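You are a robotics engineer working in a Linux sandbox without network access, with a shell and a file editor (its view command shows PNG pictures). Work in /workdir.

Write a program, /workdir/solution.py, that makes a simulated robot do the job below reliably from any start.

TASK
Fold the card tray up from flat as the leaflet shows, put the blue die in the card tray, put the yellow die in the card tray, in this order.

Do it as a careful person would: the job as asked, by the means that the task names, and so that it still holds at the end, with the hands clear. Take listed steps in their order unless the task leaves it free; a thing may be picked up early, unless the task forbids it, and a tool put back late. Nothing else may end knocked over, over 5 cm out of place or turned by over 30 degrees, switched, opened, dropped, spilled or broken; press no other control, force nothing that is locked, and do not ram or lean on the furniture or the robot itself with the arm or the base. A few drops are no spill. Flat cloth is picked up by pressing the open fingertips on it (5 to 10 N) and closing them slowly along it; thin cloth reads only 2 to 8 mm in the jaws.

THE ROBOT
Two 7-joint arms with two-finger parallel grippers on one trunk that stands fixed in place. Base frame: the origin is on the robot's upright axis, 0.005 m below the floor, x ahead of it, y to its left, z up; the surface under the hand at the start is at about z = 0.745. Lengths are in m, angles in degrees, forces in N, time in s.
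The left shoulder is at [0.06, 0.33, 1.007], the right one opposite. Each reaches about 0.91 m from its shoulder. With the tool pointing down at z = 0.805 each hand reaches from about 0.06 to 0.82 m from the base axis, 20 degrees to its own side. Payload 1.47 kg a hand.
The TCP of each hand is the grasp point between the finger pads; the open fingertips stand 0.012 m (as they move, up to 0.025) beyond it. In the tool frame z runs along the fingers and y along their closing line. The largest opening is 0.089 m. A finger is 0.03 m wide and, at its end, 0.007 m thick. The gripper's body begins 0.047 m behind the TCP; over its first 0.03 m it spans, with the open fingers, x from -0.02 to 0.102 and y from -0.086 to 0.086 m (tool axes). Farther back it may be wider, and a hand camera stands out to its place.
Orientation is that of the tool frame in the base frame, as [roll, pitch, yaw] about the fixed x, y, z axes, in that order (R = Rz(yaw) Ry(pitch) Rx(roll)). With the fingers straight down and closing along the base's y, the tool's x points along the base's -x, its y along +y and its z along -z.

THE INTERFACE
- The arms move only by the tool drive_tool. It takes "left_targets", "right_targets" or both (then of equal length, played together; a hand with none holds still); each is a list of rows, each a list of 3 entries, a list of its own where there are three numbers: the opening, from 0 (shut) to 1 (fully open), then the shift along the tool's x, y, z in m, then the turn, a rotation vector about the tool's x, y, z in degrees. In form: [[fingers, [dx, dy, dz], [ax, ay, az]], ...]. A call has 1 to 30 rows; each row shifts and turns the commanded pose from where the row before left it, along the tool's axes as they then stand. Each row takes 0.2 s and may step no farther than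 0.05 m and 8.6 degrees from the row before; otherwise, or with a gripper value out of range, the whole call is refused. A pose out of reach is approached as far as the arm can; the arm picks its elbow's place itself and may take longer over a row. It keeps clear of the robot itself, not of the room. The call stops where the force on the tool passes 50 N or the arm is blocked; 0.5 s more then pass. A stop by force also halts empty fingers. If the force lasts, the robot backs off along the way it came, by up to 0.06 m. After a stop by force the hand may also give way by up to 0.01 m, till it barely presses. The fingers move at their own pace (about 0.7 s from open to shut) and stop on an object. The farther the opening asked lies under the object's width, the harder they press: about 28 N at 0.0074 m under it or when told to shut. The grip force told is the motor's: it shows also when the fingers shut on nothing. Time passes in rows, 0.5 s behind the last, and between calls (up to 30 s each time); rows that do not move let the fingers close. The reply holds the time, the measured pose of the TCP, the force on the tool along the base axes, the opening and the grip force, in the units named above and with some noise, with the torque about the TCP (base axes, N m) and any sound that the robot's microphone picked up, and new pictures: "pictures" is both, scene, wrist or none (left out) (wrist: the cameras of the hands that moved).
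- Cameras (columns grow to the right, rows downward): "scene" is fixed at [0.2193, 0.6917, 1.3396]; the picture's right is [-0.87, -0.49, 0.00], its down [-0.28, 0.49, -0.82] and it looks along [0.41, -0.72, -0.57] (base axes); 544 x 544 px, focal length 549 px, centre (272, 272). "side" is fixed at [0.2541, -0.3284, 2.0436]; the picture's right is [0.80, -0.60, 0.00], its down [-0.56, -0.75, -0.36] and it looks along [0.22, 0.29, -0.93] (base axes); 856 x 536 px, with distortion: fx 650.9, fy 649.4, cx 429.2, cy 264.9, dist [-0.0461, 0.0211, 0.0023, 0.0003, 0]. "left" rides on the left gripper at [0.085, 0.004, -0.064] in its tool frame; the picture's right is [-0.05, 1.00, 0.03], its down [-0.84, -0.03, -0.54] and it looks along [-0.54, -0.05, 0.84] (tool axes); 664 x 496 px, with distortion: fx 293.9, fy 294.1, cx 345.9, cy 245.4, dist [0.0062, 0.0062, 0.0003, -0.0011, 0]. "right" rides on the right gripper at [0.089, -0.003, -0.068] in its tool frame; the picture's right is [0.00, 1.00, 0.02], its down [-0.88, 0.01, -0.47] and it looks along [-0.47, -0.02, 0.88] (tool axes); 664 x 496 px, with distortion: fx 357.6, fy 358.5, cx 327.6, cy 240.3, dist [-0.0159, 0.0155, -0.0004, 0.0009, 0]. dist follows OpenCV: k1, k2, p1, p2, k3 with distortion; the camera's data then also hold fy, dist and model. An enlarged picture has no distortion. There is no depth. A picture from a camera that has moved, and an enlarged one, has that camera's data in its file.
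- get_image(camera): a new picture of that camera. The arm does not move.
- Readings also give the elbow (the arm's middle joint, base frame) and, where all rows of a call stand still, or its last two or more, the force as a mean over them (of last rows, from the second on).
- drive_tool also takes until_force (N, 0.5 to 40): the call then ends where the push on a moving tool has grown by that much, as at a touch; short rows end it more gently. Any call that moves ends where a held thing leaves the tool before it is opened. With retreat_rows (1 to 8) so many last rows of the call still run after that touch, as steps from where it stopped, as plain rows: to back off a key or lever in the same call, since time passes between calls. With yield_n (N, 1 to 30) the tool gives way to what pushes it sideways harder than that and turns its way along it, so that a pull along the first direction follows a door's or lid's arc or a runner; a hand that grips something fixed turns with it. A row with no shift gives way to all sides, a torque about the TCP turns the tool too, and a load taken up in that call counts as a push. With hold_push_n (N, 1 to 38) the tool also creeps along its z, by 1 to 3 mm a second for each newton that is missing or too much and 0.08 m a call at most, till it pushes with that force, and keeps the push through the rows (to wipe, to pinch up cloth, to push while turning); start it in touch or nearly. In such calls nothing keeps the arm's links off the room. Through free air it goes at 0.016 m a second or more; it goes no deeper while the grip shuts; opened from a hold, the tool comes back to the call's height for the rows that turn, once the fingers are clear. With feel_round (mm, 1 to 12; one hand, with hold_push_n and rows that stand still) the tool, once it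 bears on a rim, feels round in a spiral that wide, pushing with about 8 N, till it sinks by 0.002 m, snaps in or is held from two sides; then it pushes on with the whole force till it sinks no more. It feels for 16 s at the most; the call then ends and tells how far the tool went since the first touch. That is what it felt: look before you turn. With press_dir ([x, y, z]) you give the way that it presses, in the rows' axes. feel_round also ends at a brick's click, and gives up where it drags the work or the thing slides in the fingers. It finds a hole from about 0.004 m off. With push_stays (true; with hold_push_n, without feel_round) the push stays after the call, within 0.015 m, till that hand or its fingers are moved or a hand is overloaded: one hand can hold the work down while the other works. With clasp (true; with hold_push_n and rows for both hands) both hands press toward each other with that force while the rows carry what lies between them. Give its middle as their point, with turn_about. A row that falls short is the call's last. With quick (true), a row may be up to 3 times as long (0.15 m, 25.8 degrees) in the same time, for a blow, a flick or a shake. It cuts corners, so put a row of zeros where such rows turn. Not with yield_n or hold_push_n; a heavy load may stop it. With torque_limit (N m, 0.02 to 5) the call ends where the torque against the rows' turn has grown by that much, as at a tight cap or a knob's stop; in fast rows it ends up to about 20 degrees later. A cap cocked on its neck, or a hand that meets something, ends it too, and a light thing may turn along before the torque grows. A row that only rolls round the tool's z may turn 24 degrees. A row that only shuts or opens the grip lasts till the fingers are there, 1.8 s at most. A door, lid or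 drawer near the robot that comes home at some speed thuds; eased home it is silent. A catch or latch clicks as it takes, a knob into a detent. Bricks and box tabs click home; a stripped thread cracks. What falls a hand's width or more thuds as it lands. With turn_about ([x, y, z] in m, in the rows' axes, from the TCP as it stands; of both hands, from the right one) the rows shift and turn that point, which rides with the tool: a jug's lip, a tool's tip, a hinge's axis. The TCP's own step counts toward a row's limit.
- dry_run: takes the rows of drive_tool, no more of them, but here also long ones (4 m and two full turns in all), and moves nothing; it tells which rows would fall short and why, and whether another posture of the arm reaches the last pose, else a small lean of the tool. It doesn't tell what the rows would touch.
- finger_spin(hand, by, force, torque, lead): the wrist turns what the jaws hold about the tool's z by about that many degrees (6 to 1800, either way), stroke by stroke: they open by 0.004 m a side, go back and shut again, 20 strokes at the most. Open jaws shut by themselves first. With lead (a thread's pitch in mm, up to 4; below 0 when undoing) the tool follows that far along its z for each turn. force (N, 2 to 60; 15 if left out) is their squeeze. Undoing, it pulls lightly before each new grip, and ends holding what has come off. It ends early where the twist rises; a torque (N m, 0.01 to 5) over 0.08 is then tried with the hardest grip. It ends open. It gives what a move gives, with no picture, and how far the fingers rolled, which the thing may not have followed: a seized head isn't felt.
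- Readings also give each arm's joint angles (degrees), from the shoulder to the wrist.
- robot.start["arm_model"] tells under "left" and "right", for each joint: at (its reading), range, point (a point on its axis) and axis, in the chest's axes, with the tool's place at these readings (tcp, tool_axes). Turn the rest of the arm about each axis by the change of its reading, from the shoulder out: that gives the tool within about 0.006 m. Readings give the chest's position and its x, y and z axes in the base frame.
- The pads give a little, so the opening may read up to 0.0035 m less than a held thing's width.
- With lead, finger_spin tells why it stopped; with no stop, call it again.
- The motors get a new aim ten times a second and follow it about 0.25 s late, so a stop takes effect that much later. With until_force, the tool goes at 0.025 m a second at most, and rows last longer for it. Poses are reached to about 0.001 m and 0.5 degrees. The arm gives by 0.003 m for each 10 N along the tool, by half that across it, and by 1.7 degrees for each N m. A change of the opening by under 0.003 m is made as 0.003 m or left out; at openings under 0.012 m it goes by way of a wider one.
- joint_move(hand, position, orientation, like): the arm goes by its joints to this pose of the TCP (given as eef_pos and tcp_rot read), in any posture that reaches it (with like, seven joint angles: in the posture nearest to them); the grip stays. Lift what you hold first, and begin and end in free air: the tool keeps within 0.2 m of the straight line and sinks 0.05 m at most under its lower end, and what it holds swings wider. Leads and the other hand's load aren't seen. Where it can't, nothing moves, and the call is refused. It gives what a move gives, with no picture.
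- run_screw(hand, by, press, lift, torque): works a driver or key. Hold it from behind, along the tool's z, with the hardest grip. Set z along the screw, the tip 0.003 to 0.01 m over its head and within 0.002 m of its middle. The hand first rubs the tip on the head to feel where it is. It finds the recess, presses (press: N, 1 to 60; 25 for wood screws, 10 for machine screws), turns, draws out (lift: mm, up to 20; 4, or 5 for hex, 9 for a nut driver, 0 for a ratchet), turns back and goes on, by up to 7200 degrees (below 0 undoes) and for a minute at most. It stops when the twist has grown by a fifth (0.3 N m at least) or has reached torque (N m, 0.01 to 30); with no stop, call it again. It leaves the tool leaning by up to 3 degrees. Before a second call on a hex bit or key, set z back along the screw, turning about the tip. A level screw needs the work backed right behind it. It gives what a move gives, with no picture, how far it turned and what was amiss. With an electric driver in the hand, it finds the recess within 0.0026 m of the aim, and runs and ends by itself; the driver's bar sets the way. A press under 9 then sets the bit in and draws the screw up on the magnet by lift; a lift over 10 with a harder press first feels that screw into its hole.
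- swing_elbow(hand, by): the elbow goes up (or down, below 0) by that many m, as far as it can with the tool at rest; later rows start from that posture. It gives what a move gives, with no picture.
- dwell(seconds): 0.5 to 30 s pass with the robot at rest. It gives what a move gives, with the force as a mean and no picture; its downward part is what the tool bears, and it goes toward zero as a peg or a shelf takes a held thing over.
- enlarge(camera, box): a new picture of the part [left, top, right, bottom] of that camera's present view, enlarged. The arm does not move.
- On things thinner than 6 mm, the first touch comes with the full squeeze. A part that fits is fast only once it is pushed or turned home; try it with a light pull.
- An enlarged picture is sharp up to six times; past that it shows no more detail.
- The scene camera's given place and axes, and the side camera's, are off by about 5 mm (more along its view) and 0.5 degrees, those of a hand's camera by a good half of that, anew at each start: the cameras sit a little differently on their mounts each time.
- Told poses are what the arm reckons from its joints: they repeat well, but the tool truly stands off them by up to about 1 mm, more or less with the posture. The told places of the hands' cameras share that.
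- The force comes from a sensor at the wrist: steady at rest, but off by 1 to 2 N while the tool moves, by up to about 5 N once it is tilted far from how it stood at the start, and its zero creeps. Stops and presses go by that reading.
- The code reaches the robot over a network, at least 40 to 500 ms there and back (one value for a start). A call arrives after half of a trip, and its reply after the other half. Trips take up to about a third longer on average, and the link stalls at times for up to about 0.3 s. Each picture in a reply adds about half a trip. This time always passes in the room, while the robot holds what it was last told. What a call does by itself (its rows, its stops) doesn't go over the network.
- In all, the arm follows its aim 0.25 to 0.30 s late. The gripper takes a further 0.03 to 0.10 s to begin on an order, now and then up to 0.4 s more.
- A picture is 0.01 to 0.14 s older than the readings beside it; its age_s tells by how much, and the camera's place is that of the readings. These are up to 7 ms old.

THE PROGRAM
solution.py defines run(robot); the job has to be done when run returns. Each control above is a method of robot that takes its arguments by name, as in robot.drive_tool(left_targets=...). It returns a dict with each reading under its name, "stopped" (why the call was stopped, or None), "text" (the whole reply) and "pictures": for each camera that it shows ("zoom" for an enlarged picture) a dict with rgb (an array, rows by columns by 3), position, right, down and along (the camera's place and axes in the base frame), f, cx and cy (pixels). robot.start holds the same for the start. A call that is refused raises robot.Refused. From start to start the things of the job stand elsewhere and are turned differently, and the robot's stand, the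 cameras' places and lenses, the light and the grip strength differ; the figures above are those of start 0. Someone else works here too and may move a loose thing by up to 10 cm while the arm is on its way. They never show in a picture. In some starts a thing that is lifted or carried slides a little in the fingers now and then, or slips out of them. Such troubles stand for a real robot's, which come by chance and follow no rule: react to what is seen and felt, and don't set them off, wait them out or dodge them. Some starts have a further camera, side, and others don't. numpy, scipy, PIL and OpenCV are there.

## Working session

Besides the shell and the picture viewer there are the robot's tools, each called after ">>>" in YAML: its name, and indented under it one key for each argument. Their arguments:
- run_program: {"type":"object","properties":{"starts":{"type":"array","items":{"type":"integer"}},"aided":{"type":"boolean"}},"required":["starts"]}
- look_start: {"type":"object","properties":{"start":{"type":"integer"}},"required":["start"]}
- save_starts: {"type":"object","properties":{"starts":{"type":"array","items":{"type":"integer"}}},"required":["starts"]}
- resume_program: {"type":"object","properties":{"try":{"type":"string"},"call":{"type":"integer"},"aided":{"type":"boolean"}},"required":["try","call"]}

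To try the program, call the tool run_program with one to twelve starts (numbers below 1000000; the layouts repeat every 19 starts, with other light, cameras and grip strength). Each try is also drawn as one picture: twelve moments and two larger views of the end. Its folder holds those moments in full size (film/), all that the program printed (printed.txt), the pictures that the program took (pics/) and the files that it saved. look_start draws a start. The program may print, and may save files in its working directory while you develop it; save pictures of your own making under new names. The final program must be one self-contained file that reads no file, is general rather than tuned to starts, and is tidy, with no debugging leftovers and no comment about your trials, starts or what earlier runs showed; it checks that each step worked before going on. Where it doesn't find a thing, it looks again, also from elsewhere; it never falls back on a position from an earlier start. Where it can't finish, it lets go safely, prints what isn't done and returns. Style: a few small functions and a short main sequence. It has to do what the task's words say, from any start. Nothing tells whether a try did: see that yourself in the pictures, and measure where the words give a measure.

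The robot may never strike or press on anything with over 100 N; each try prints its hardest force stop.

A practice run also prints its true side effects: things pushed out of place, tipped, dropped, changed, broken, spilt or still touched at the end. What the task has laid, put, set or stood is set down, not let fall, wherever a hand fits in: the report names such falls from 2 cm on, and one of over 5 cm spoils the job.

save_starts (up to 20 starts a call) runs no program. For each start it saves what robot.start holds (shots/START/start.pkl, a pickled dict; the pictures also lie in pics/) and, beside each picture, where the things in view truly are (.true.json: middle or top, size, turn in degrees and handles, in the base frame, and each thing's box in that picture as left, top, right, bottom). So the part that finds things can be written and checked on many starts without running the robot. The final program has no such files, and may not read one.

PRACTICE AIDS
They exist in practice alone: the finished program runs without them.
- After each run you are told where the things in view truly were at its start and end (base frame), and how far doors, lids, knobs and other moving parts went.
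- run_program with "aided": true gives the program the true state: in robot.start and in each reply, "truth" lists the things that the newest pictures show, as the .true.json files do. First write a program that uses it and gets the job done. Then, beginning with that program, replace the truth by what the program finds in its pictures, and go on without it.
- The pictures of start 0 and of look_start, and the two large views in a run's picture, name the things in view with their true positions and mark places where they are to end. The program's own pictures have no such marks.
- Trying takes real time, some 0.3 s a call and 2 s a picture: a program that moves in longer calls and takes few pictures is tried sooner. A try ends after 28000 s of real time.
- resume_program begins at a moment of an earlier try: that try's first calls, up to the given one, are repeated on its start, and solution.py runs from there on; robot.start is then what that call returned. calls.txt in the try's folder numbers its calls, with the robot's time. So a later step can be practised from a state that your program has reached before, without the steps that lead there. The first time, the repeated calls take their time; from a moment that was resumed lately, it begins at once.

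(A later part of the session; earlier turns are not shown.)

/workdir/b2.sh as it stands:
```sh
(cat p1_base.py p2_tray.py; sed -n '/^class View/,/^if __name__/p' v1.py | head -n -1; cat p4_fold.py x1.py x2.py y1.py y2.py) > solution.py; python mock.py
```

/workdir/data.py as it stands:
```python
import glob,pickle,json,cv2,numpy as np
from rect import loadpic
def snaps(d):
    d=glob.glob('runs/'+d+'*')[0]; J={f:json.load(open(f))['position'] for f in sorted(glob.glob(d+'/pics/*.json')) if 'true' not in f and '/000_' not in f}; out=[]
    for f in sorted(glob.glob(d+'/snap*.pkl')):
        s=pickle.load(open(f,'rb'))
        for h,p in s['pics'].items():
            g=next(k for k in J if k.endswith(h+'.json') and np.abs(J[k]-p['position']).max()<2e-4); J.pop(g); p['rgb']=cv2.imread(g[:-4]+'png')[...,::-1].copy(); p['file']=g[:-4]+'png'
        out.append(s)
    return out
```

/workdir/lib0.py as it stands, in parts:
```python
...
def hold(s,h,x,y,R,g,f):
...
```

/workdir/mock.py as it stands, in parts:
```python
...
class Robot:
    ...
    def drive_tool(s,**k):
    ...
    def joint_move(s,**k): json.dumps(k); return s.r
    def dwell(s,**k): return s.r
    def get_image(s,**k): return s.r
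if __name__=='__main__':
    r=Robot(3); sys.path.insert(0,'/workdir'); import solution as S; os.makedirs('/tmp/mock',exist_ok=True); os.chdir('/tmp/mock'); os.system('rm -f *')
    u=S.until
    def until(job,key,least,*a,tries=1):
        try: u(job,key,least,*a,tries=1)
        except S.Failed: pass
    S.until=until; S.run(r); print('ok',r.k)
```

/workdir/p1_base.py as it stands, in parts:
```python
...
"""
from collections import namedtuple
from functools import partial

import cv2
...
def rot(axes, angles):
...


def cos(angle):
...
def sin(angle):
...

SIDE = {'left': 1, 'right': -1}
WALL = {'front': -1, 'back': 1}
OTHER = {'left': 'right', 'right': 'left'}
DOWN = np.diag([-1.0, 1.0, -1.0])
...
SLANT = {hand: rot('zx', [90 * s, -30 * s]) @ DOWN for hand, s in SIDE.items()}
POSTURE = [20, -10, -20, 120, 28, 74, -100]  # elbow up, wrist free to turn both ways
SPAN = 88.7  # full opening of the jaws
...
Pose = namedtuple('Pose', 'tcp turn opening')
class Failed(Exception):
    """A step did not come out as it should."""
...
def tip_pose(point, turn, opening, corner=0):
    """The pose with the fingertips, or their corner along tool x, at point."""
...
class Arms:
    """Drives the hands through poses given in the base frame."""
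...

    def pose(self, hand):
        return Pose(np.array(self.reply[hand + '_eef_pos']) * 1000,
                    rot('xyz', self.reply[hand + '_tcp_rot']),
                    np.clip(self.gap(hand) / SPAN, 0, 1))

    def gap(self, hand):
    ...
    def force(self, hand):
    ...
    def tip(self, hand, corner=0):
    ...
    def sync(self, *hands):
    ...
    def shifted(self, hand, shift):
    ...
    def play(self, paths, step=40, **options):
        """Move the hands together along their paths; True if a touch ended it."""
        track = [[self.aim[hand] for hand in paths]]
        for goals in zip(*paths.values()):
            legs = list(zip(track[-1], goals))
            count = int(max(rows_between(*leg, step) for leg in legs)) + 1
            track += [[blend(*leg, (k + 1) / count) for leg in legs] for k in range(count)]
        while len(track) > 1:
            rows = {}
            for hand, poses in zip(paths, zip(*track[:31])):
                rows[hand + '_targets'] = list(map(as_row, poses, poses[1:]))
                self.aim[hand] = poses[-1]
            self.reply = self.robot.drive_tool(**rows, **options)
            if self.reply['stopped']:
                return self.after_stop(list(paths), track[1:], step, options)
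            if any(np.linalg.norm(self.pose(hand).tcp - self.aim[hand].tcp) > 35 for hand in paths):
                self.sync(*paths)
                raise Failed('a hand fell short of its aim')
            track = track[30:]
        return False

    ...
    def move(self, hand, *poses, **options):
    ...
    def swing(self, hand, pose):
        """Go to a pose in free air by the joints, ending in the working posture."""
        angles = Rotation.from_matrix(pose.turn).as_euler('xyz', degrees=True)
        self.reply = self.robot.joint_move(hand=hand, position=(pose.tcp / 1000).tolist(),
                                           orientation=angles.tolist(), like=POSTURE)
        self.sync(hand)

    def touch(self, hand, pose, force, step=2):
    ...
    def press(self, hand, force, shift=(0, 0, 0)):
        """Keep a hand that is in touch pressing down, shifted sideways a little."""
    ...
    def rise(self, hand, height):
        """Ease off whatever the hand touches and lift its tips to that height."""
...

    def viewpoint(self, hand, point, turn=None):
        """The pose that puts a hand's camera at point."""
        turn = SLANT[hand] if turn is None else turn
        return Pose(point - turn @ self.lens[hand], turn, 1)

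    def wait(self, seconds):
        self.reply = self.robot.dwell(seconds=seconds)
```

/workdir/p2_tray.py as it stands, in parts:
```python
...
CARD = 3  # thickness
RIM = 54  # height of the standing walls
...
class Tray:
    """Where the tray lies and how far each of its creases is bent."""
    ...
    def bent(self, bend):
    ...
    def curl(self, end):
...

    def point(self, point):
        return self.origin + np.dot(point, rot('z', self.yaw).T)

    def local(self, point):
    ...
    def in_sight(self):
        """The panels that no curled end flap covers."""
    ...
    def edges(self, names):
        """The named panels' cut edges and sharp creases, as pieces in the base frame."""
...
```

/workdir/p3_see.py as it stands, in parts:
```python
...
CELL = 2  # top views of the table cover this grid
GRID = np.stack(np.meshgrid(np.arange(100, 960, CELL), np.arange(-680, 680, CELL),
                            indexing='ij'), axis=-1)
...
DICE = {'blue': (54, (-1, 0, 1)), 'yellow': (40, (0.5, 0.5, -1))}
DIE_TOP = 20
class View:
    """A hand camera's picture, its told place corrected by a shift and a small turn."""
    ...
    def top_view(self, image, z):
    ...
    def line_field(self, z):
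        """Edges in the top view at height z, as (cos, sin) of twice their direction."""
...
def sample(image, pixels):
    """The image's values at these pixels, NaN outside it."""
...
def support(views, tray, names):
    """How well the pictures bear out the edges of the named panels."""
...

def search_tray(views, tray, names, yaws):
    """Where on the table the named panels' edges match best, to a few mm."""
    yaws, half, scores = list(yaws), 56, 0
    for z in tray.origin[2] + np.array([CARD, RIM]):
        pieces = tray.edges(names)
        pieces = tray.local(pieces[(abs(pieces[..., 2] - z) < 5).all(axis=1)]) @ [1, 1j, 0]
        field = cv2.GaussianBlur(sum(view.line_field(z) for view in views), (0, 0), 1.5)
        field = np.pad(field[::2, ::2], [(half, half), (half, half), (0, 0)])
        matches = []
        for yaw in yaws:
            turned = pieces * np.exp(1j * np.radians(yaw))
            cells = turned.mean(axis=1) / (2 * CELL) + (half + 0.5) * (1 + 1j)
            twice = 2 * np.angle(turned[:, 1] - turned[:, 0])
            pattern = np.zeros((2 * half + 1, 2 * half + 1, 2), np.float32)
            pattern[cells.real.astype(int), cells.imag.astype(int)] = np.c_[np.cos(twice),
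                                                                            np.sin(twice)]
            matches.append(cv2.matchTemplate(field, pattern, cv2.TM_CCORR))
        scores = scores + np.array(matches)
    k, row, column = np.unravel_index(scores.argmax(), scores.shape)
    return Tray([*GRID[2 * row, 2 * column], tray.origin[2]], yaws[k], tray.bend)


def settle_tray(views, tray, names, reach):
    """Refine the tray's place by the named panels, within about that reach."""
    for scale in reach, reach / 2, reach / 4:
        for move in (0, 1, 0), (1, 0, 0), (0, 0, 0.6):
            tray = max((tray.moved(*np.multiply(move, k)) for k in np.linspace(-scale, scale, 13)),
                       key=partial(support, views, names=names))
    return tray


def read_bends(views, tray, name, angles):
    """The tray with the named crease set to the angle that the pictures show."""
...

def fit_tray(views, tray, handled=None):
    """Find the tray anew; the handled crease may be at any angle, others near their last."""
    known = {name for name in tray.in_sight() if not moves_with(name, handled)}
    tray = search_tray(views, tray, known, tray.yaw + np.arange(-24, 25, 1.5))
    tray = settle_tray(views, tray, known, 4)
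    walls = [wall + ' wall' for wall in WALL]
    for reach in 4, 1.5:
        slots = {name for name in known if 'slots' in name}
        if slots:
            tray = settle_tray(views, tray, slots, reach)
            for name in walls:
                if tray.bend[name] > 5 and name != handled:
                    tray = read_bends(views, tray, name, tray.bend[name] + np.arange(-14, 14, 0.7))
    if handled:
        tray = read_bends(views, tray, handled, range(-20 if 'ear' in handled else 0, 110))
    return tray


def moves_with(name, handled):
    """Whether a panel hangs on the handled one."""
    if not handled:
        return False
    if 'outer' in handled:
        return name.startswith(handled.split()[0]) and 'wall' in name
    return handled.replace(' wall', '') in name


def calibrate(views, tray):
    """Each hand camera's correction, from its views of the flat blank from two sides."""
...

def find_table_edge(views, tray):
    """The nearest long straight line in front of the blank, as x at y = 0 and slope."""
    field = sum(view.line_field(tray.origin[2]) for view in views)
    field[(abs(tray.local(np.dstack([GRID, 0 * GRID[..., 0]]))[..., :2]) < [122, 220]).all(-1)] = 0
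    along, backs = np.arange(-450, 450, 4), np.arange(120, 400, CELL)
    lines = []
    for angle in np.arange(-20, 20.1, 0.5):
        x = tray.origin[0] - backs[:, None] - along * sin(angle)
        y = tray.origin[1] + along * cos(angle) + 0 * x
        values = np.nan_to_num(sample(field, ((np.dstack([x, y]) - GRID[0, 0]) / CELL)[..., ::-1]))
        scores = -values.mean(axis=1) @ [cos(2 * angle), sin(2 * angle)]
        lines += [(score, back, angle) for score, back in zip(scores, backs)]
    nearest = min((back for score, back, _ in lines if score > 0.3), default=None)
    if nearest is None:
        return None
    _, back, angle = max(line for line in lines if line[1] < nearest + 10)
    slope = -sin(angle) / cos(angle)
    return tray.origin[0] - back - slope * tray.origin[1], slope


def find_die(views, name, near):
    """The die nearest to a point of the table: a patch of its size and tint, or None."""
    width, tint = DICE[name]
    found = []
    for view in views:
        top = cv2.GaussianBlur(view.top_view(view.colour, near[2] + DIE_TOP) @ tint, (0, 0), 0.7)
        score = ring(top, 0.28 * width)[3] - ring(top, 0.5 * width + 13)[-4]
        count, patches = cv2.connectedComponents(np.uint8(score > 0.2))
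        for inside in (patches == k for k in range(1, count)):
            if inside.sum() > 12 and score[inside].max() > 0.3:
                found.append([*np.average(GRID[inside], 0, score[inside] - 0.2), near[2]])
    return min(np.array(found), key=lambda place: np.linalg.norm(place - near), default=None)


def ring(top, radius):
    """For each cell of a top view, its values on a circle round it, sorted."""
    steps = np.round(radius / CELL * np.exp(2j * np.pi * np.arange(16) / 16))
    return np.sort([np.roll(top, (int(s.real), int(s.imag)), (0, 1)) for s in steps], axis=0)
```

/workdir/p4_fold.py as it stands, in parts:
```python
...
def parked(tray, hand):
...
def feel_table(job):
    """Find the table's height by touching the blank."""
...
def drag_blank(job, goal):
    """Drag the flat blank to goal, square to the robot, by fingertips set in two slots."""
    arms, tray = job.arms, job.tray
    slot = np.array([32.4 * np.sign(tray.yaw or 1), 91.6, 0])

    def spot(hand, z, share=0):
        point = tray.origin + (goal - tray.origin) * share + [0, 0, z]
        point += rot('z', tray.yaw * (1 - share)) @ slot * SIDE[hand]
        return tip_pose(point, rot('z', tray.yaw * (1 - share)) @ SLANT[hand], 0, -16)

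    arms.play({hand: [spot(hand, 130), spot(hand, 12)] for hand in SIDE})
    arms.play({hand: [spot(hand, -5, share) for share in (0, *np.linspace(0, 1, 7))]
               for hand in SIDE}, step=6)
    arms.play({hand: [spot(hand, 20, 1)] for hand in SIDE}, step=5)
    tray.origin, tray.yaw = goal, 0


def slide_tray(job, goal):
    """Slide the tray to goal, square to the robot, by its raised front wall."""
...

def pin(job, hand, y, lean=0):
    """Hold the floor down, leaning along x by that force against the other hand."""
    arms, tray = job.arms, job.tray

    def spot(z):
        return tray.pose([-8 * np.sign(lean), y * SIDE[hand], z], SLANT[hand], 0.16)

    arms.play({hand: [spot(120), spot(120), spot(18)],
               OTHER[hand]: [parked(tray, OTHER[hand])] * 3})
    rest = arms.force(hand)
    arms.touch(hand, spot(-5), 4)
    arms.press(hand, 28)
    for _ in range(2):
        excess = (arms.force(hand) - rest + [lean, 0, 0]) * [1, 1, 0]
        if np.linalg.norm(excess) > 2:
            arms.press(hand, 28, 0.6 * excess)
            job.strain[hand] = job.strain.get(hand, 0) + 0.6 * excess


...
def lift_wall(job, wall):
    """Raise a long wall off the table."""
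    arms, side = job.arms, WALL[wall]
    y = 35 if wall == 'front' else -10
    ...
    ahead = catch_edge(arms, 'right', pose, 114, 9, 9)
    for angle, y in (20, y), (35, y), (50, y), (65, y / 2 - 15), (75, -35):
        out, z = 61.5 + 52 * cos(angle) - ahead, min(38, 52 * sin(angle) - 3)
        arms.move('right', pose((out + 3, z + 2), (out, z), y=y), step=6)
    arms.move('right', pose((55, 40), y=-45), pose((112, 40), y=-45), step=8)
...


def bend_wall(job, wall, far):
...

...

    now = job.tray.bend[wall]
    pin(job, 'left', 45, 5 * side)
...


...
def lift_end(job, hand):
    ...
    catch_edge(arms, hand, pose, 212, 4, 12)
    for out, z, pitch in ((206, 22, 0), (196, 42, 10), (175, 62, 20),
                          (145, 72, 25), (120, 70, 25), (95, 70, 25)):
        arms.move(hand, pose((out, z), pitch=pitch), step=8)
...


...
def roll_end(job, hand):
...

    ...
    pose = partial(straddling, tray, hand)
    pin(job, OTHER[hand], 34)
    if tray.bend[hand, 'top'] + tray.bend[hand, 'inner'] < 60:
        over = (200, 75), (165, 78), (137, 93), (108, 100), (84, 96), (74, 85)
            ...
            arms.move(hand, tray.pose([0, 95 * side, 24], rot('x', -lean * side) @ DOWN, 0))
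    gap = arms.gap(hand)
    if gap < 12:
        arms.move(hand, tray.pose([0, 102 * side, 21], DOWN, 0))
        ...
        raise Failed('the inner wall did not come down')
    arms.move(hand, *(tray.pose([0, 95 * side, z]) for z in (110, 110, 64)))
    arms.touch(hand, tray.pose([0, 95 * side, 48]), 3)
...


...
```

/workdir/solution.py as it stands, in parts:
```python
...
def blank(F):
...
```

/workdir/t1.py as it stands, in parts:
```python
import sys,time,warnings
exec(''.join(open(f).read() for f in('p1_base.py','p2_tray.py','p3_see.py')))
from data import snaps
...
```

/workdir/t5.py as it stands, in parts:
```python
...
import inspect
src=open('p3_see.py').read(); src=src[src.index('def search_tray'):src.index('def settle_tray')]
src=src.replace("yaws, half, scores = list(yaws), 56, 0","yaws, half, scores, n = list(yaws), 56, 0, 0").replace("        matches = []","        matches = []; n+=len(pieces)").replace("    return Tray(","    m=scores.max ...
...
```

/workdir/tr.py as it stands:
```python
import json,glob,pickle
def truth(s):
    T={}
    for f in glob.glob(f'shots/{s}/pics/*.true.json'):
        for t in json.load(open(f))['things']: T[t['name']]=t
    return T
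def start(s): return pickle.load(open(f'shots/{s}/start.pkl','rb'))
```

```bash
cd /workdir && python - <<'E'
def sub(f,*pairs):
    s=open(f).read()
    for a,b in zip(pairs[::2],pairs[1::2]):
        assert s.count(a)==1,(f,a,s.count(a))
        s=s.replace(a,b)
    open(f,'w').write(s)
def between(f,a,b,new):
    s=open(f).read(); i=s.index(a); j=s.index(b,i) if b else len(s)
    open(f,'w').write(s[:i]+new+s[j:])
import inspect
open('ed.py','w').write('''def sub(f,*pairs):
    s=open(f).read()
    for a,b in zip(pairs[::2],pairs[1::2]):
        assert s.count(a)==1,(f,a,s.count(a))
        s=s.replace(a,b)
    open(f,'w').write(s)
def between(f,a,b,new):
    s=open(f).read(); i=s.index(a); j=s.index(b,i) if b else len(s)
    open(f,'w').write(s[:i]+new+s[j:])
''')
between('p3_see.py','def search_tray','def settle_tray','''def search_tray(views, tray, names):
    """Where on the table the named panels' edges match best, to a few mm."""
    yaws, half, scores, count = np.arange(-90, 90, 1.5), 56, 0, 0
    for z in tray.origin[2] + np.array([CARD, RIM]):
        pieces = tray.edges(names)
        pieces = tray.local(pieces[(abs(pieces[..., 2] - z) < 5).all(axis=1)]) @ [1, 1j, 0]
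        field = cv2.GaussianBlur(sum(view.line_field(z) for view in views), (0, 0), 1.5)
        field = np.pad(field[::2, ::2], [(half, half), (half, half), (0, 0)])
        matches = []
        for yaw in yaws:
            turned = pieces * np.exp(1j * np.radians(yaw))
            cells = turned.mean(axis=1) / (2 * CELL) + (half + 0.5) * (1 + 1j)
            twice = 2 * np.angle(turned[:, 1] - turned[:, 0], deg=True)
            pattern = np.zeros((2 * half + 1, 2 * half + 1, 2), np.float32)
            pattern[cells.real.astype(int), cells.imag.astype(int)] = np.c_[cos(twice), sin(twice)]
            matches.append(cv2.matchTemplate(field, pattern, cv2.TM_CCORR))
        scores, count = scores + np.array(matches), count + len(pieces) * len(views)
    if scores.max() < 0.23 * count:
        raise Failed('the tray is not to be seen')
    k, row, column = np.unravel_index(scores.argmax(), scores.shape)
    return Tray([*GRID[2 * row, 2 * column], tray.origin[2]], yaws[k], tray.bend)


''')
between('p3_see.py','def fit_tray','def moves_with','''def fit_tray(views, tray, handled=None):
    """Find the tray anew; the handled crease may be at any angle, others near their last."""
    known = {name for name in tray.in_sight() if not moves_with(name, handled)}
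    slots = {name for name in known if 'slots' in name}
    tray = settle_tray(views, search_tray(views, tray, known), known, 4)
    for reach in (4, 1.5) if slots else ():
        tray = settle_tray(views, tray, slots, reach)
        for name in 'front wall', 'back wall':
            if tray.bend[name] > 5 and name != handled:
                tray = read_bends(views, tray, name, tray.bend[name] + np.arange(-14, 14, 0.7))
    if handled:
        tray = read_bends(views, tray, handled, range(-20 if 'ear' in handled else 0, 110))
    return tray


''')
between('p3_see.py','def find_table_edge','def ring','''def find_table_edge(views, tray):
    """The table's front edge as x over y: the nearest long straight line before the blank."""
    field = sum(view.line_field(tray.origin[2]) for view in views)
    field[(abs(tray.local(np.dstack([GRID, 0 * GRID[..., 0]]))[..., :2]) < [122, 220]).all(-1)] = 0
    along, backs = np.arange(-450, 450, 4), np.arange(120, 400, CELL)
    lines = []
    for angle in np.arange(-20, 20.1, 0.5):
        x = tray.origin[0] - backs[:, None] - along * sin(angle)
        y = tray.origin[1] + along * cos(angle) + 0 * x
        values = np.nan_to_num(sample(field, ((np.dstack([x, y]) - GRID[0, 0]) / CELL)[..., ::-1]))
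        scores = -values.mean(axis=1) @ [cos(2 * angle), sin(2 * angle)]
        lines += [(score, back, angle) for score, back in zip(scores, backs) if score > 0.3]
    lines = lines or [(0, 135, 0)]  # unseen, trust no more table than the blank lies on
    nearest = min(back for _, back, _ in lines)
    _, back, angle = max(line for line in lines if line[1] < nearest + 10)
    slope = -sin(angle) / cos(angle)
    return np.poly1d([slope, tray.origin[0] - back - slope * tray.origin[1]])


def find_die(views, name, near):
    """The clearest patch of a die's size and tint near a point of the table, or None."""
    width, tint = DICE[name]
    best, found = 0, None
    for view in views:
        top = cv2.GaussianBlur(view.top_view(view.colour, near[2] + DIE_TOP) @ tint, (0, 0), 0.7)
        score = ring(top, 0.28 * width)[3] - ring(top, 0.5 * width + 13)[-4] - 0.15
        count, patches = cv2.connectedComponents(np.uint8(score > 0))
        for patch in (patches == k for k in range(1, count)):
            place = np.append(np.average(GRID[patch], 0, score[patch]), near[2])
            weight = min(score[patch].sum(), 40) * np.exp(-distance(place, near) / 100)
            if score[patch].sum() > 9 and weight > best:
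                best, found = weight, place
    return found


''')

sub('p1_base.py','''from collections import namedtuple
''','''from collections import namedtuple
from contextlib import suppress
''','''SIDE = {''','''def distance(a, b):
    return np.linalg.norm(a - b)


SIDE = {''',
'''    def pose(self, hand):
        return Pose(np''','''    def call(self, control, **arguments):
        try:
            self.reply = getattr(self.robot, control)(**arguments)
        except self.robot.Refused as refusal:
            self.sync(*SIDE)
            raise Failed(refusal) from None

    def pose(self, hand):
        return Pose(np''',
"self.reply = self.robot.drive_tool(**rows, **options)","self.call('drive_tool', **rows, **options)",
"np.linalg.norm(self.pose(hand).tcp - self.aim[hand].tcp)","distance(self.pose(hand).tcp, self.aim[hand].tcp)",
'''        self.reply = self.robot.joint_move(hand=hand, position=(pose.tcp / 1000).tolist(),
                                           orientation=angles.tolist(), like=POSTURE)
''','''        with suppress(Failed):  # without a way by the joints, the present posture must do
            self.call('joint_move', hand=hand, position=(pose.tcp / 1000).tolist(),
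                      orientation=angles.tolist(), like=POSTURE)
''',
'''        self.reply = self.robot.drive_tool(
            **{hand + '_targets': rows}, hold_push_n=force, push_stays=True,
            press_dir=(-turn[2]).tolist())
''','''        self.call('drive_tool', **{hand + '_targets': rows}, hold_push_n=force,
                  push_stays=True, press_dir=(-turn[2]).tolist())
''',
'''    def viewpoint(''','''    def let_go(self, hand):
        """Open the jaws a little if they squeeze."""
        if self.reply[hand + '_grasp_force'] > 5:
            opening = min(1, (self.gap(hand) + 16) / SPAN)
            self.move(hand, *[self.aim[hand]._replace(opening=opening)] * 3)

    def viewpoint(''',
"self.reply = self.robot.dwell(seconds=seconds)","self.call('dwell', seconds=seconds)")

sub('p4_fold.py',"def pin(job, hand, y, lean=0):","def pin(job, hand, y, lean=0, force=28):",
"by that force against","by so many N against",
"    arms.press(hand, 28)\n","    arms.press(hand, force)\n","arms.press(hand, 28, 0.6","arms.press(hand, force, 0.6",
"""    for angle, y in (20, y), (35, y), (50, y), (65, y / 2 - 15), (75, -35):""","""    for angle, along in (20, y), (35, y), (50, y), (65, y / 2 - 15), (75, -35):""",
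"(out, z), y=y), step=6)","(out, z), y=along), step=6)",
"job.tray.bend[wall]","job.tray.bend[wall + ' wall']",
"""((206, 22, 0), (196, 42, 10), (175, 62, 20),
                          (145, 72, 25)""","""((205, 10, 12), (198, 22, 35), (194, 32, 38), (188, 43, 38), (181, 56, 38),
                          (164, 76, 32), (145, 72, 25)""",
"pin(job, OTHER[hand], 34)","pin(job, OTHER[hand], 34, force=22)",
"tray.bend[hand, 'top'] + tray.bend[hand, 'inner']","tray.curl(hand)",
"    tray.origin, tray.yaw = goal, 0\n\n\ndef slide","    tray.origin = goal\n\n\ndef slide")
between('p4_fold.py',"    arms.move(hand, *(tray.pose([0, 95 * side, z]) for z in (110, 110, 64)))",None,'''    seat_end(job, hand, middle)


def seat_end(job, hand, middle):
    """Press a rolled end wall home from above; its height tells whether the tabs hold."""
    arms, tray = job.arms, job.tray
    high, low, deep = (tray.pose([0, middle - 3.6 * SIDE[hand], z], DOWN, 0) for z in (110, 95, 46))
    arms.move(hand, high, high, low)
    arms.touch(hand, deep, 3, step=4)
    if tray.local(arms.tip(hand))[2] > RIM + 8:
        raise Failed('the end wall sprang open')
    arms.move(hand, arms.shifted(hand, [0, 0, -15]), step=2)
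    tray.shut(hand)


# ------------------------------------------------------------------ dice

def carry_die(job, hand, name, place, yaw):
    """Pick a die up and set it down at that place on the tray's floor, the hand at that yaw."""
    arms, tray, die = job.arms, job.tray, job.dice[name]
    width = DICE[name][0]

    def over(point, yaw, z, gap=-22):
        point = np.append(point[:2], tray.origin[2] + z)
        pose = tip_pose(point, rot('z', tray.yaw + yaw) @ DOWN, width / SPAN)
        return pose._replace(opening=np.clip((width + gap) / SPAN, 0, 1))

    def check_grip():
        job.dice[name] = np.append(arms.tip(hand)[:2], die[2])
        if arms.gap(hand) < width - 8:
            raise Failed('the %s die slipped out' % name)

    beyond_end = abs(tray.local(die)[1]) > 130
    source, target = (die, 90 * SIDE[hand] * beyond_end), (tray.point([*place, 0]), yaw)
    arms.move(hand, over(*source, 110, 34), over(*source, 70, 34))
    if arms.move(hand, over(*source, 3, 34), step=5, until_force=8):
        raise Failed('a finger landed on something')
    arms.move(hand, over(*source, 3, 8 - width))
    if arms.gap(hand) < 15:
        raise Failed('the jaws missed the %s die' % name)
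    width = arms.gap(hand)
    for start, goal in (source, target), (target, source):  # back, if the way in is blocked
        for pose in over(*start, 78), over(*goal, 78):
            arms.move(hand, pose, step=15)
            check_grip()
        touched = arms.move(hand, over(*goal, -3), step=4, until_force=5)
        check_grip()
        if not touched or tray.local(arms.tip(hand))[2] < 22:
            break
    arms.move(hand, arms.aim[hand]._replace(opening=(width + 10) / SPAN))

''')
sub('p4_fold.py',"    gap = arms.gap(hand)\n","    gap, middle = arms.gap(hand), tray.local(arms.tip(hand))[1]\n")
sub('p2_tray.py','''    def point(self''','''    def shut(self, end):
        """Note that an end wall is locked, which also pulls the long walls upright."""
        self.bend.update({end + ' outer wall': 89.5, end + ' wall top': 88,
                          end + ' inner wall': 92, 'front wall': 88.5, 'back wall': 88.5})

    def holds(self, point):
        return (abs(self.local(point)[:2]) < [55, 85]).all()

    def point(self''')
open('p5_main.py','w').write('''
# ------------------------------------------------------------------ the job

TABLE = 740  # the table's height, roughly, until it has been felt


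class Job:
    """The arms, and all that has been seen and felt so far."""

    def __init__(self, robot):
        self.arms = Arms(robot)
        self.tray = Tray([0, 0, TABLE])
        self.dice = {}
        self.table_edge = None
        self.correction = {hand: np.zeros(6) for hand in SIDE}
        self.strain = {}  # how far a pressing hand's aim has been shifted sideways


def photograph(job, points, turn=None):
    """Views from the hands' cameras, put at these points."""
    paths = {hand: [job.arms.viewpoint(hand, point, turn)] for hand, point in points.items()}
    job.arms.play(paths)
    job.arms.play(paths, pictures='wrist')
    job.arms.sync(*paths)
    return [View(job.arms.reply['pictures'][hand], job.correction[hand]) for hand in paths]


def either_side(point, x, y, z):
    return {hand: point + [x, y * side, z] for hand, side in SIDE.items()}


def look(job, handled=None):
    """Find the tray again, and the angle of the crease just handled."""
    for offset in (0, 85, 300), (-70, 110, 380):
        views = photograph(job, either_side(job.tray.origin, *offset))
        with suppress(Failed):
            job.tray = fit_tray(views, job.tray, handled)
            return views
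    raise Failed('the tray is not to be seen')


def find_blank(job):
    """Look the table over from high up till the flat blank shows."""
    for hand, side in SIDE.items():
        job.arms.swing(hand, tip_pose(np.array([470 + 30 * side, 230 * side, TABLE + 300]),
                                      SLANT[hand], 1))
    for x in 480, 600, 380:
        views = photograph(job, either_side(np.zeros(3), x, 120, TABLE + 340))
        with suppress(Failed):
            job.tray = search_tray(views, job.tray, job.tray.in_sight())
            return views
    raise Failed('the flat tray is not to be seen')


def survey(job):
    """Find the blank, the table and the dice, and true up the cameras."""
    first = [View(job.arms.reply['pictures'][hand], job.correction[hand]) for hand in SIDE]
    wide = find_blank(job)
    feel_table(job)
    withdraw(job, 'right')
    above = look(job)
    aslant = photograph(job, either_side(job.tray.origin, -170, 115, 300), DOWN)
    job.correction = calibrate(dict(zip(SIDE, zip(above, aslant))), job.tray)
    job.table_edge = find_table_edge(wide, job.tray)
    look(job)
    for name in DICE:
        found = find_die(first + wide + aslant, name, job.tray.origin)
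        job.dice[name] = sweep_for_die(job, name) if found is None else found


def sweep_for_die(job, name):
    """Look for a die all round the tray."""
    views = [view for x, y in ((-60, 100), (-60, 330), (110, 330), (110, 100))
             for view in photograph(job, either_side(job.tray.origin, x, y, 330))]
    found = find_die(views, name, job.tray.origin)
    if found is None:
        raise Failed('the %s die is not to be seen' % name)
    return found


def seek_die(job, name):
    """Find a die again, from straight above it; returns the hand on its side."""
    for _ in range(4):
        last = job.dice[name]
        hand = 'left' if last[1] > job.tray.origin[1] else 'right'
        job.arms.move(OTHER[hand], parked(job.tray, OTHER[hand], 250))
        found = find_die(photograph(job, {hand: last + [0, 0, 280]}), name, last)
        if found is None or distance(found, last) > 120:
            found = sweep_for_die(job, name)
        job.dice[name] = found
        if distance(found, last) < 40:
            return hand
    raise Failed('the %s die cannot be placed in the pictures' % name)


def withdraw(job, worker):
    """Take the working hand away, then the one that holds the tray."""
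    arms, holder, height = job.arms, OTHER[worker], job.tray.origin[2] + 125
    arms.rise(worker, height)
    arms.move(worker, parked(job.tray, worker))
    if holder in job.strain:
        arms.move(holder, arms.shifted(holder, [0, 0, 18] - job.strain.pop(holder)), step=5)
    arms.rise(holder, height)


def attempt(job, worker, action, *arguments):
    """Carry an action out and get the hands clear, however it went."""
    try:
        action(job, *arguments)
    except Failed as trouble:
        print('%s was broken off: %s' % (action.__name__, trouble))
        job.arms.let_go(worker)
    withdraw(job, worker)


def work_place(job, margin, end):
    """A place within easy reach, that far behind the table's edge and clear of the dice.

    The named end gets room for a hand as well.
    """
    y = -35
    for hand in sorted(SIDE, key=lambda hand: hand == end):
        side, room = SIDE[hand], 288 if hand == end else 248
        for die in job.dice.values():
            if side * (die[1] - job.tray.origin[1]) > 0:
                y = side * min(side * y, side * die[1] - room)
    edge = job.table_edge(y)
    return np.array([np.clip(500, edge + margin, edge + 160), y, job.tray.origin[2]])


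def arrange(job, action, margin, end=None):
    """Bring the tray to its work place by that action."""
    for _ in range(4):
        goal = work_place(job, margin, end)
        if abs(goal - job.tray.origin).max() < 11 and abs(job.tray.yaw) < 5:
            return
        attempt(job, 'left', action, goal)
        look(job)
    if distance(goal, job.tray.origin) > 40 or abs(job.tray.yaw) > 15:
        raise Failed('the tray cannot be brought within reach')


def fold(job, name, least, worker, action, *arguments):
    """Repeat an action till the named crease stays bent at least that far."""
    for _ in range(4):
        if job.tray.bend[name] >= least:
            return
        attempt(job, worker, action, *arguments)
        look(job, name)
    if job.tray.bend[name] < least - 8:
        raise Failed('the %s does not stay folded' % name)


def close_end(job, end):
    """Set the long walls upright and roll an end wall in, till its tabs hold."""
    for _ in range(5):
        for wall in WALL:
            if job.tray.bend[wall + ' wall'] < 85:
                attempt(job, 'right', bend_wall, wall, 104)
                look(job)
        attempt(job, end, roll_end, end)
        if job.tray.curl(end) == 180:
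            look(job)
            return
        look(job, end + ' outer wall')
    raise Failed('the %s end does not lock' % end)


def fold_tray(job):
    survey(job)
    arrange(job, drag_blank, 135)
    for wall in WALL:
        fold(job, wall + ' wall', 25, 'right', lift_wall, wall)
        fold(job, wall + ' wall', 78, 'right', bend_wall, wall, 156 + 2 * WALL[wall])
        arrange(job, slide_tray, 88)
    for end in SIDE:
        for wall in WALL:
            fold(job, '%s %s ear' % (end, wall), 72, end, fold_ear, end, wall)
    for end in SIDE:
        arrange(job, slide_tray, 88, end)
        fold(job, end + ' outer wall', 35, end, lift_end, end)
    for end in SIDE:
        close_end(job, end)


def put_die(job, name):
    """Carry a die over till it is seen lying in the tray."""
    for _ in range(6):
        hand = seek_die(job, name)
        if job.tray.holds(job.dice[name]):
            return
        taken = [job.tray.local(die)[1] for die in job.dice.values() if job.tray.holds(die)]
        if taken:  # the far end is free, for jaws that close across the tray
            place, yaw = (0, -np.copysign(55, taken[0])), 90 * SIDE[hand]
        else:
            place, yaw = (0, 22 * SIDE[hand]), 0
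        attempt(job, hand, carry_die, hand, name, place, yaw)
        look(job)
    raise Failed('the %s die does not get into the tray' % name)


def run(robot):
    job = Job(robot)
    steps = [('fold the card tray', fold_tray),
             ('put the blue die in the tray', partial(put_die, name='blue')),
             ('put the yellow die in the tray', partial(put_die, name='yellow'))]
    for done, (_, step) in enumerate(steps):
        try:
            step(job)
        except Failed as trouble:
            for hand in SIDE:
                with suppress(Failed):
                    job.arms.let_go(hand)
                    job.arms.rise(hand, job.tray.origin[2] + 125)
            print('Not done: %s (%s).' % (', '.join(what for what, _ in steps[done:]), trouble))
            return
    print('Done: the tray is folded and both dice lie in it.')
''')
E
cat > x3.py <<'E'


# ---- debug wrapper (not part of the final program)
import builtins,pickle
def log(*a):
    with open('log.txt','a') as f: builtins.print(*a,file=f)
np.set_printoptions(suppress=True,linewidth=200)
KEYS=[w+' wall' for w in WALL]+[h+' '+w+' ear' for h in SIDE for w in WALL]+[h+' '+n for h in SIDE for n in('outer wall','wall top','inner wall')]
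def angles(b): return ' '.join(('%.0f'%b[n] if n in b else '-')+(' |' if i in(1,5,8) else '') for i,n in enumerate(KEYS)).replace('-0','0')
class Spy:
    def __init__(s,r): s.r=r; s.start=r.start; s.Refused=r.Refused; s.T={}; s.n=0; s.job=None; s.note(r.start)
    def bend(s):
        c=s.T.get('card tray'); sw=dict(left='right',right='left',front='back',back='front') if c and c['yaw']>0 else {}
        return {' '.join(sw.get(w,w) for w in n.split()):v['now'] for n,v in s.T.items() if 'now' in v}
    def note(s,r):
        for t in r.get('truth',[]): s.T[t['name'].replace('card tray ','')]=t
        if s.job and 'left_eef_pos' in r:
            a=Arms.__new__(Arms); a.reply=r; t=s.job.tray; F=rot('z',t.yaw); f=lambda v,k=0:','.join('%.*f'%(k,x) for x in v); c=s.T.get('card tray')
            with open('trace.txt','a') as g: builtins.print(s.n,'t%.0f'%r['time_s'],*[h[0].upper()+' '+f(F.T@(a.tip(h)-t.origin))+' f '+f(F.T@a.force(h))+' g%.0f'%a.gap(h)+' e'+f(a.pose(h).tcp-s.job.arms.aim[h].tcp) for h in SIDE],*(['[',angles(s.bend()),']',f(F.T@(np.array(c['centre'])*1000-t.origin))+' %.0f'%((c['yaw']+180)%180-90)] if c else []),(r['stopped'] or '')[:30],*[l for l in r['text'].split('\n') if 'heard' in l],file=g)
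        with open('text.txt','a') as f: builtins.print('##',s.n,r['text'],file=f)
        return r
    def __getattr__(s,name):
        def call(**k):
            s.n+=1
            try: return s.note(getattr(s.r,name)(**k))
            except s.Refused as e: log(s.n,'REFUSED',name,e); raise
        return call
def print(*a): builtins.print(*a); log('  !!',*[str(x)[:170] for x in a])
_init,_photo,_look,_attempt,_survey,_seek,_run=Job.__init__,photograph,look,attempt,survey,seek_die,run
def init(s,robot): s.spy=robot; robot.job=None; _init(s,robot); robot.job=s; s.last=''
Job.__init__=init
def state(job): return dict(origin=job.tray.origin.tolist(),yaw=float(job.tray.yaw),bend={k:float(v) for k,v in job.tray.bend.items()},dice={k:v.tolist() for k,v in job.dice.items()},edge=job.table_edge is not None and [float(job.table_edge[1]),float(job.table_edge[0])],corr={k:v.tolist() for k,v in job.correction.items()})
def photograph(job,points,turn=None):
    v=_photo(job,points,turn)
    pickle.dump(dict(tag='look' if len(v)==2 else 'die',call=job.spy.n,truth=job.spy.T,state=state(job),pics={h:{k:x for k,x in w.picture.items() if k!='rgb'} for h,w in zip(points,v)},z=job.tray.origin[2]),open('snap%03d.pkl'%job.spy.n,'wb'))
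    return v
def look(job,handled=None):
    v=_look(job,handled); t=job.tray; c=job.spy.T.get('card tray')
    pickle.dump(state(job),open('state%03d.pkl'%job.spy.n,'wb'))
    log(job.spy.n,job.last,'%.0f,%.0f,%.0f'%(*t.origin[:2],t.yaw),'s%.2f'%support(v,t,t.in_sight()),angles(t.bend),*(['TRUE',angles(job.spy.bend()),(t.origin-np.array(c['centre'])*1000)[:2].round(1)] if c else [])); job.last=''
    return v
def attempt(job,worker,action,*a):
    job.last=' '.join([action.__name__]+[x if isinstance(x,str) else str(np.round(x)) for x in a]); _attempt(job,worker,action,*a)
def survey(job):
    _survey(job); log('z %.1f'%job.tray.origin[2],'edge',job.table_edge.c.round(2),*[d[:2].round() for d in job.dice.values()],*[c.round(1) for c in job.correction.values()])
def seek_die(job,name):
    h=_seek(job,name); log(job.spy.n,name,job.dice[name][:2].round(),job.tray.local(job.dice[name])[:2].round()); return h
def resumed(robot,s):
    job=Job(Spy(robot)); job.tray=Tray(s['origin'],s['yaw'],s['bend']); job.dice={k:np.array(v) for k,v in s['dice'].items()}
    job.table_edge=np.poly1d(s['edge']); job.correction={k:np.array(v) for k,v in s['corr'].items()}; return job
def run(robot): _run(Spy(robot))
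E
cat > b.sh <<'E'
# sh b.sh [extra files]: final.py = tidy program; solution.py = final.py + extras
python - <<'P'
open('final.py','w').write('\n\n\n'.join(open(f).read().strip('\n') for f in('p1_base.py','p2_tray.py','p3_see.py','p4_fold.py','p5_main.py'))+'\n')
P
cat final.py "$@" > solution.py; python -m pyflakes final.py 2>/dev/null; python -c "import solution"; awk 'length>100{print FILENAME": "FNR" long"}' final.py; wc -l final.py
E
sh b.sh x3.py
python - <<'E'
from final import *
from data import snaps
for r in('034_start2','034_start14','034_start8'): print([p['position'] for p in snaps(r)[0]['pics'].values()])
E
```

```text
1002 final.py
[array([0.5011, 0.1887, 1.1509]), array([ 0.4394, -0.193 ,  1.1529])]
[array([0.5031, 0.1962, 1.1541]), array([ 0.4357, -0.1887,  1.1529])]
[array([0.4995, 0.1886, 1.1546]), array([ 0.438 , -0.1892,  1.1578])]
```

```bash
cd /workdir && python - <<'E'
from ed import *
between('p5_main.py','    for hand, side in SIDE.items():\n        job.arms.swing','        with suppress(Failed):\n            job.tray = search','''    for hand, point in either_side(job.tray.origin, 470, 190, 410).items():
        job.arms.swing(hand, job.arms.viewpoint(hand, point))
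    for x in 470, 600, 380:
        views = photograph(job, either_side(job.tray.origin, x, 190, 410))
''')
s=open('mock.py').read()
s=s[:s.index("if __name__")]+'''if __name__=='__main__':
    from data import snaps
    N=snaps('034_start14'); r=Robot(14); sys.path.insert(0,'/workdir'); import solution as S; os.makedirs('/tmp/mock',exist_ok=True); os.chdir('/tmp/mock'); os.system('rm -f *')
    d=r.drive_tool; it=iter(N[:4]+[N[3]]*99)
    def drive(**k):
        x=d(**k)
        if 'pictures' in k: x['pictures']=next(it)['pics']
        return x
    r.drive_tool=drive; job=S.Job(S.Spy(r) if hasattr(S,'Spy') else r); S.survey(job); S.survey=lambda j:0
    S.fit_tray=lambda v,t,h=None:t.bent({h:min(88,t.bend[h]+45)} if h else {})
    S.Job=lambda r:job; S.find_die=lambda v,n,near:near
    g=S.Arms.gap; c=S.carry_die
    def carry_die(*a): S.Arms.gap=lambda s,h:45; c(*a); S.Arms.gap=g
    S.carry_die=carry_die; getattr(S,'_run',S.run)(r); print('ok',r.k)
'''
open('mock.py','w').write(s)
E
sh b.sh x3.py; time python mock.py; cut -c1-150 /tmp/mock/log.txt
```

```text
1001 final.pyTraceback (most recent call last):
  File "/workdir/mock.py", line 29, in <module>
    r.drive_tool=drive; job=S.Job(S.Spy(r) if hasattr(S,'Spy') else r); S.survey(job); S.survey=lambda j:0
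                                                                        ~~~~~~~~^^^^^
  File "/workdir/solution.py", line 1046, in survey
    _survey(job); log('z %.1f'%job.tray.origin[2],'edge',job.table_edge.c.round(2),*[d[:2].round() for d in job.dice.values()],*[c.round(1) for c in job.correction.values()])
    ~~~~~~~^^^^^
  File "/workdir/solution.py", line 845, in survey
    above = look(job)
  File "/workdir/solution.py", line 1039, in look
    v=_look(job,handled); t=job.tray; c=job.spy.T.get('card tray')
  File "/workdir/solution.py", line 824, in look
    raise Failed('the tray is not to be seen')
solution.Failed: the tray is not to be seen

real	0m5.059s
user	0m5.008s
sys	0m0.257s
cut: /tmp/mock/log.txt: No such file or directory
```

```bash
cd /workdir && python - <<'E'
from ed import *
sub('mock.py',"    r.drive_tool=drive;","    f=S.feel_table\n    def feel(j): f(j); j.tray.origin[2]=N[1]['z']\n    S.feel_table=feel\n    r.drive_tool=drive;")
E
time python mock.py; cut -c1-150 /tmp/mock/log.txt
```

```text
11  650,3,1 s0.39 0 0 | 0 0 0 0 | 0 0 0 | 0 0 0 TRUE 0 0 | 0 - 0 0 | - - - | 0 0 0 [2.5 1.2]
15  648,2,2 s0.47 0 0 | 0 0 0 0 | 0 0 0 | 0 0 0 TRUE 0 0 | 0 - 0 0 | - - - | 0 0 0 [-0.4 -0.4]
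z 743.6 edge [ -0.01 482.53] [600. 360.] [ 632. -259.] [ 1.4 -0.  -4.4  0.2  0.1 -0.4] [-2.6  4.   1.7  0.4  0.1 -0.4]
25 drag_blank [618. -11. 744.] 618,-11,2 s0.01 0 0 | 0 0 0 0 | 0 0 0 | 0 0 0 TRUE 0 0 | 0 - 0 0 | - - - | 0 0 0 [-30.4 -13.1]
51 lift_wall front 618,-11,2 s0.01 45 0 | 0 0 0 0 | 0 0 0 | 0 0 0 TRUE 0 0 | 0 - 0 0 | - - - | 0 0 0 [-30.4 -13.1]
67 bend_wall front 154 618,-11,2 s0.08 88 0 | 0 0 0 0 | 0 0 0 | 0 0 0 TRUE 0 0 | 0 - 0 0 | - - - | 0 0 0 [-30.4 -13.1]
76 slide_tray [571. -11. 744.] 571,-11,0 s0.07 88 0 | 0 0 0 0 | 0 0 0 | 0 0 0 TRUE 0 0 | 0 - 0 0 | - - - | 0 0 0 [-77.4 -13.1]
102 lift_wall back 571,-11,0 s0.07 88 45 | 0 0 0 0 | 0 0 0 | 0 0 0 TRUE 0 0 | 0 - 0 0 | - - - | 0 0 0 [-77.4 -13.1]
118 bend_wall back 158 571,-11,0 s0.06 88 88 | 0 0 0 0 | 0 0 0 | 0 0 0 TRUE 0 0 | 0 - 0 0 | - - - | 0 0 0 [-77.4 -13.1]
134 fold_ear left front 571,-11,0 s0.06 88 88 | 45 0 0 0 | 0 0 0 | 0 0 0 TRUE 0 0 | 0 - 0 0 | - - - | 0 0 0 [-77.4 -13.1]
150 fold_ear left front 571,-11,0 s0.06 88 88 | 88 0 0 0 | 0 0 0 | 0 0 0 TRUE 0 0 | 0 - 0 0 | - - - | 0 0 0 [-77.4 -13.1]
166 fold_ear left back 571,-11,0 s0.06 88 88 | 88 45 0 0 | 0 0 0 | 0 0 0 TRUE 0 0 | 0 - 0 0 | - - - | 0 0 0 [-77.4 -13.1]
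182 fold_ear left back 571,-11,0 s0.06 88 88 | 88 88 0 0 | 0 0 0 | 0 0 0 TRUE 0 0 | 0 - 0 0 | - - - | 0 0 0 [-77.4 -13.1]
198 fold_ear right front 571,-11,0 s0.06 88 88 | 88 88 45 0 | 0 0 0 | 0 0 0 TRUE 0 0 | 0 - 0 0 | - - - | 0 0 0 [-77.4 -13.1]
214 fold_ear right front 571,-11,0 s0.06 88 88 | 88 88 88 0 | 0 0 0 | 0 0 0 TRUE 0 0 | 0 - 0 0 | - - - | 0 0 0 [-77.4 -13.1]
230 fold_ear right back 571,-11,0 s0.06 88 88 | 88 88 88 45 | 0 0 0 | 0 0 0 TRUE 0 0 | 0 - 0 0 | - - - | 0 0 0 [-77.4 -13.1]
246 fold_ear right back 571,-11,0 s0.05 88 88 | 88 88 88 88 | 0 0 0 | 0 0 0 TRUE 0 0 | 0 - 0 0 | - - - | 0 0 0 [-77.4 -13.1]
274 lift_end left 571,-11,0 s0.05 88 88 | 88 88 88 88 | 45 0 0 | 0 0 0 TRUE 0 0 | 0 - 0 0 | - - - | 0 0 0 [-77.4 -13.1]
283 slide_tray [570.  29. 744.] 570,29,0 s0.05 88 88 | 88 88 88 88 | 45 0 0 | 0 0 0 TRUE 0 0 | 0 - 0 0 | - - - | 0 0 0 [-77.7  26.9]
311 lift_end right 570,29,0 s0.05 88 88 | 88 88 88 88 | 45 0 0 | 45 0 0 TRUE 0 0 | 0 - 0 0 | - - - | 0 0 0 [-77.7  26.9]
345 roll_end left 570,29,0 s0.04 88 88 | 88 88 88 88 | 90 88 92 | 45 0 0 TRUE 0 0 | 0 - 0 0 | - - - | 0 0 0 [-77.7  26.9]
379 roll_end right 570,29,0 s0.05 88 88 | 88 88 88 88 | 90 88 92 | 90 88 92 TRUE 0 0 | 0 - 0 0 | - - - | 0 0 0 [-77.7  26.9]Traceback (most recent call last):
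  File "/workdir/mock.py", line 37, in <module>
    S.carry_die=carry_die; getattr(S,'_run',S.run)(r); print('ok',r.k)
                           ~~~~~~~~~~~~~~~~~~~~~~~^^^
  File "/workdir/solution.py", line 993, in run
    step(job)
    ~~~~^^^^^
  File "/workdir/solution.py", line 973, in put_die
    hand = seek_die(job, name)
  File "/workdir/solution.py", line 1048, in seek_die
    h=_seek(job,name); log(job.spy.n,name,job.dice[name][:2].round(),job.tray.local(job.dice[name])[:2].round()); return h
  File "/workdir/solution.py", line 870, in seek_die
    job.arms.move(OTHER[hand], parked(job.tray, OTHER[hand], 250))
                               ~~~~~~^^^^^^^^^^^^^^^^^^^^^^^^^^^^
TypeError: parked() takes 2 positional arguments but 3 were given

real	0m9.996s
user	0m9.887s
sys	0m0.765s
```

```bash
cd /workdir && sed -i 's/parked(job.tray, OTHER\[hand\], 250)/parked(job.tray, OTHER[hand])/' p5_main.py && sh b.sh x3.py && python mock.py; tail -7 /tmp/mock/log.txt | cut -c1-80
```

```text
1001 final.py
carry_die was broken off: a finger landed on something
carry_die was broken off: a finger landed on something
carry_die was broken off: a finger landed on something
carry_die was broken off: a finger landed on something
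carry_die was broken off: a finger landed on something
carry_die was broken off: a finger landed on something
Not done: put the blue die in the tray, put the yellow die in the tray (the blue die does not get into the tray).
ok 425
422 blue [600. 360.] [ 30. 331.]
  !! carry_die was broken off: a finger landed on something
429 carry_die left blue [ 0 22] 0 570,29,0 s0.05 88 88 | 88 88 88 88 | 90 88 92 
432 blue [600. 360.] [ 30. 331.]
  !! carry_die was broken off: a finger landed on something
439 carry_die left blue [ 0 22] 0 570,29,0 s0.05 88 88 | 88 88 88 88 | 90 88 92 
  !! Not done: put the blue die in the tray, put the yellow die in the tray (the
```

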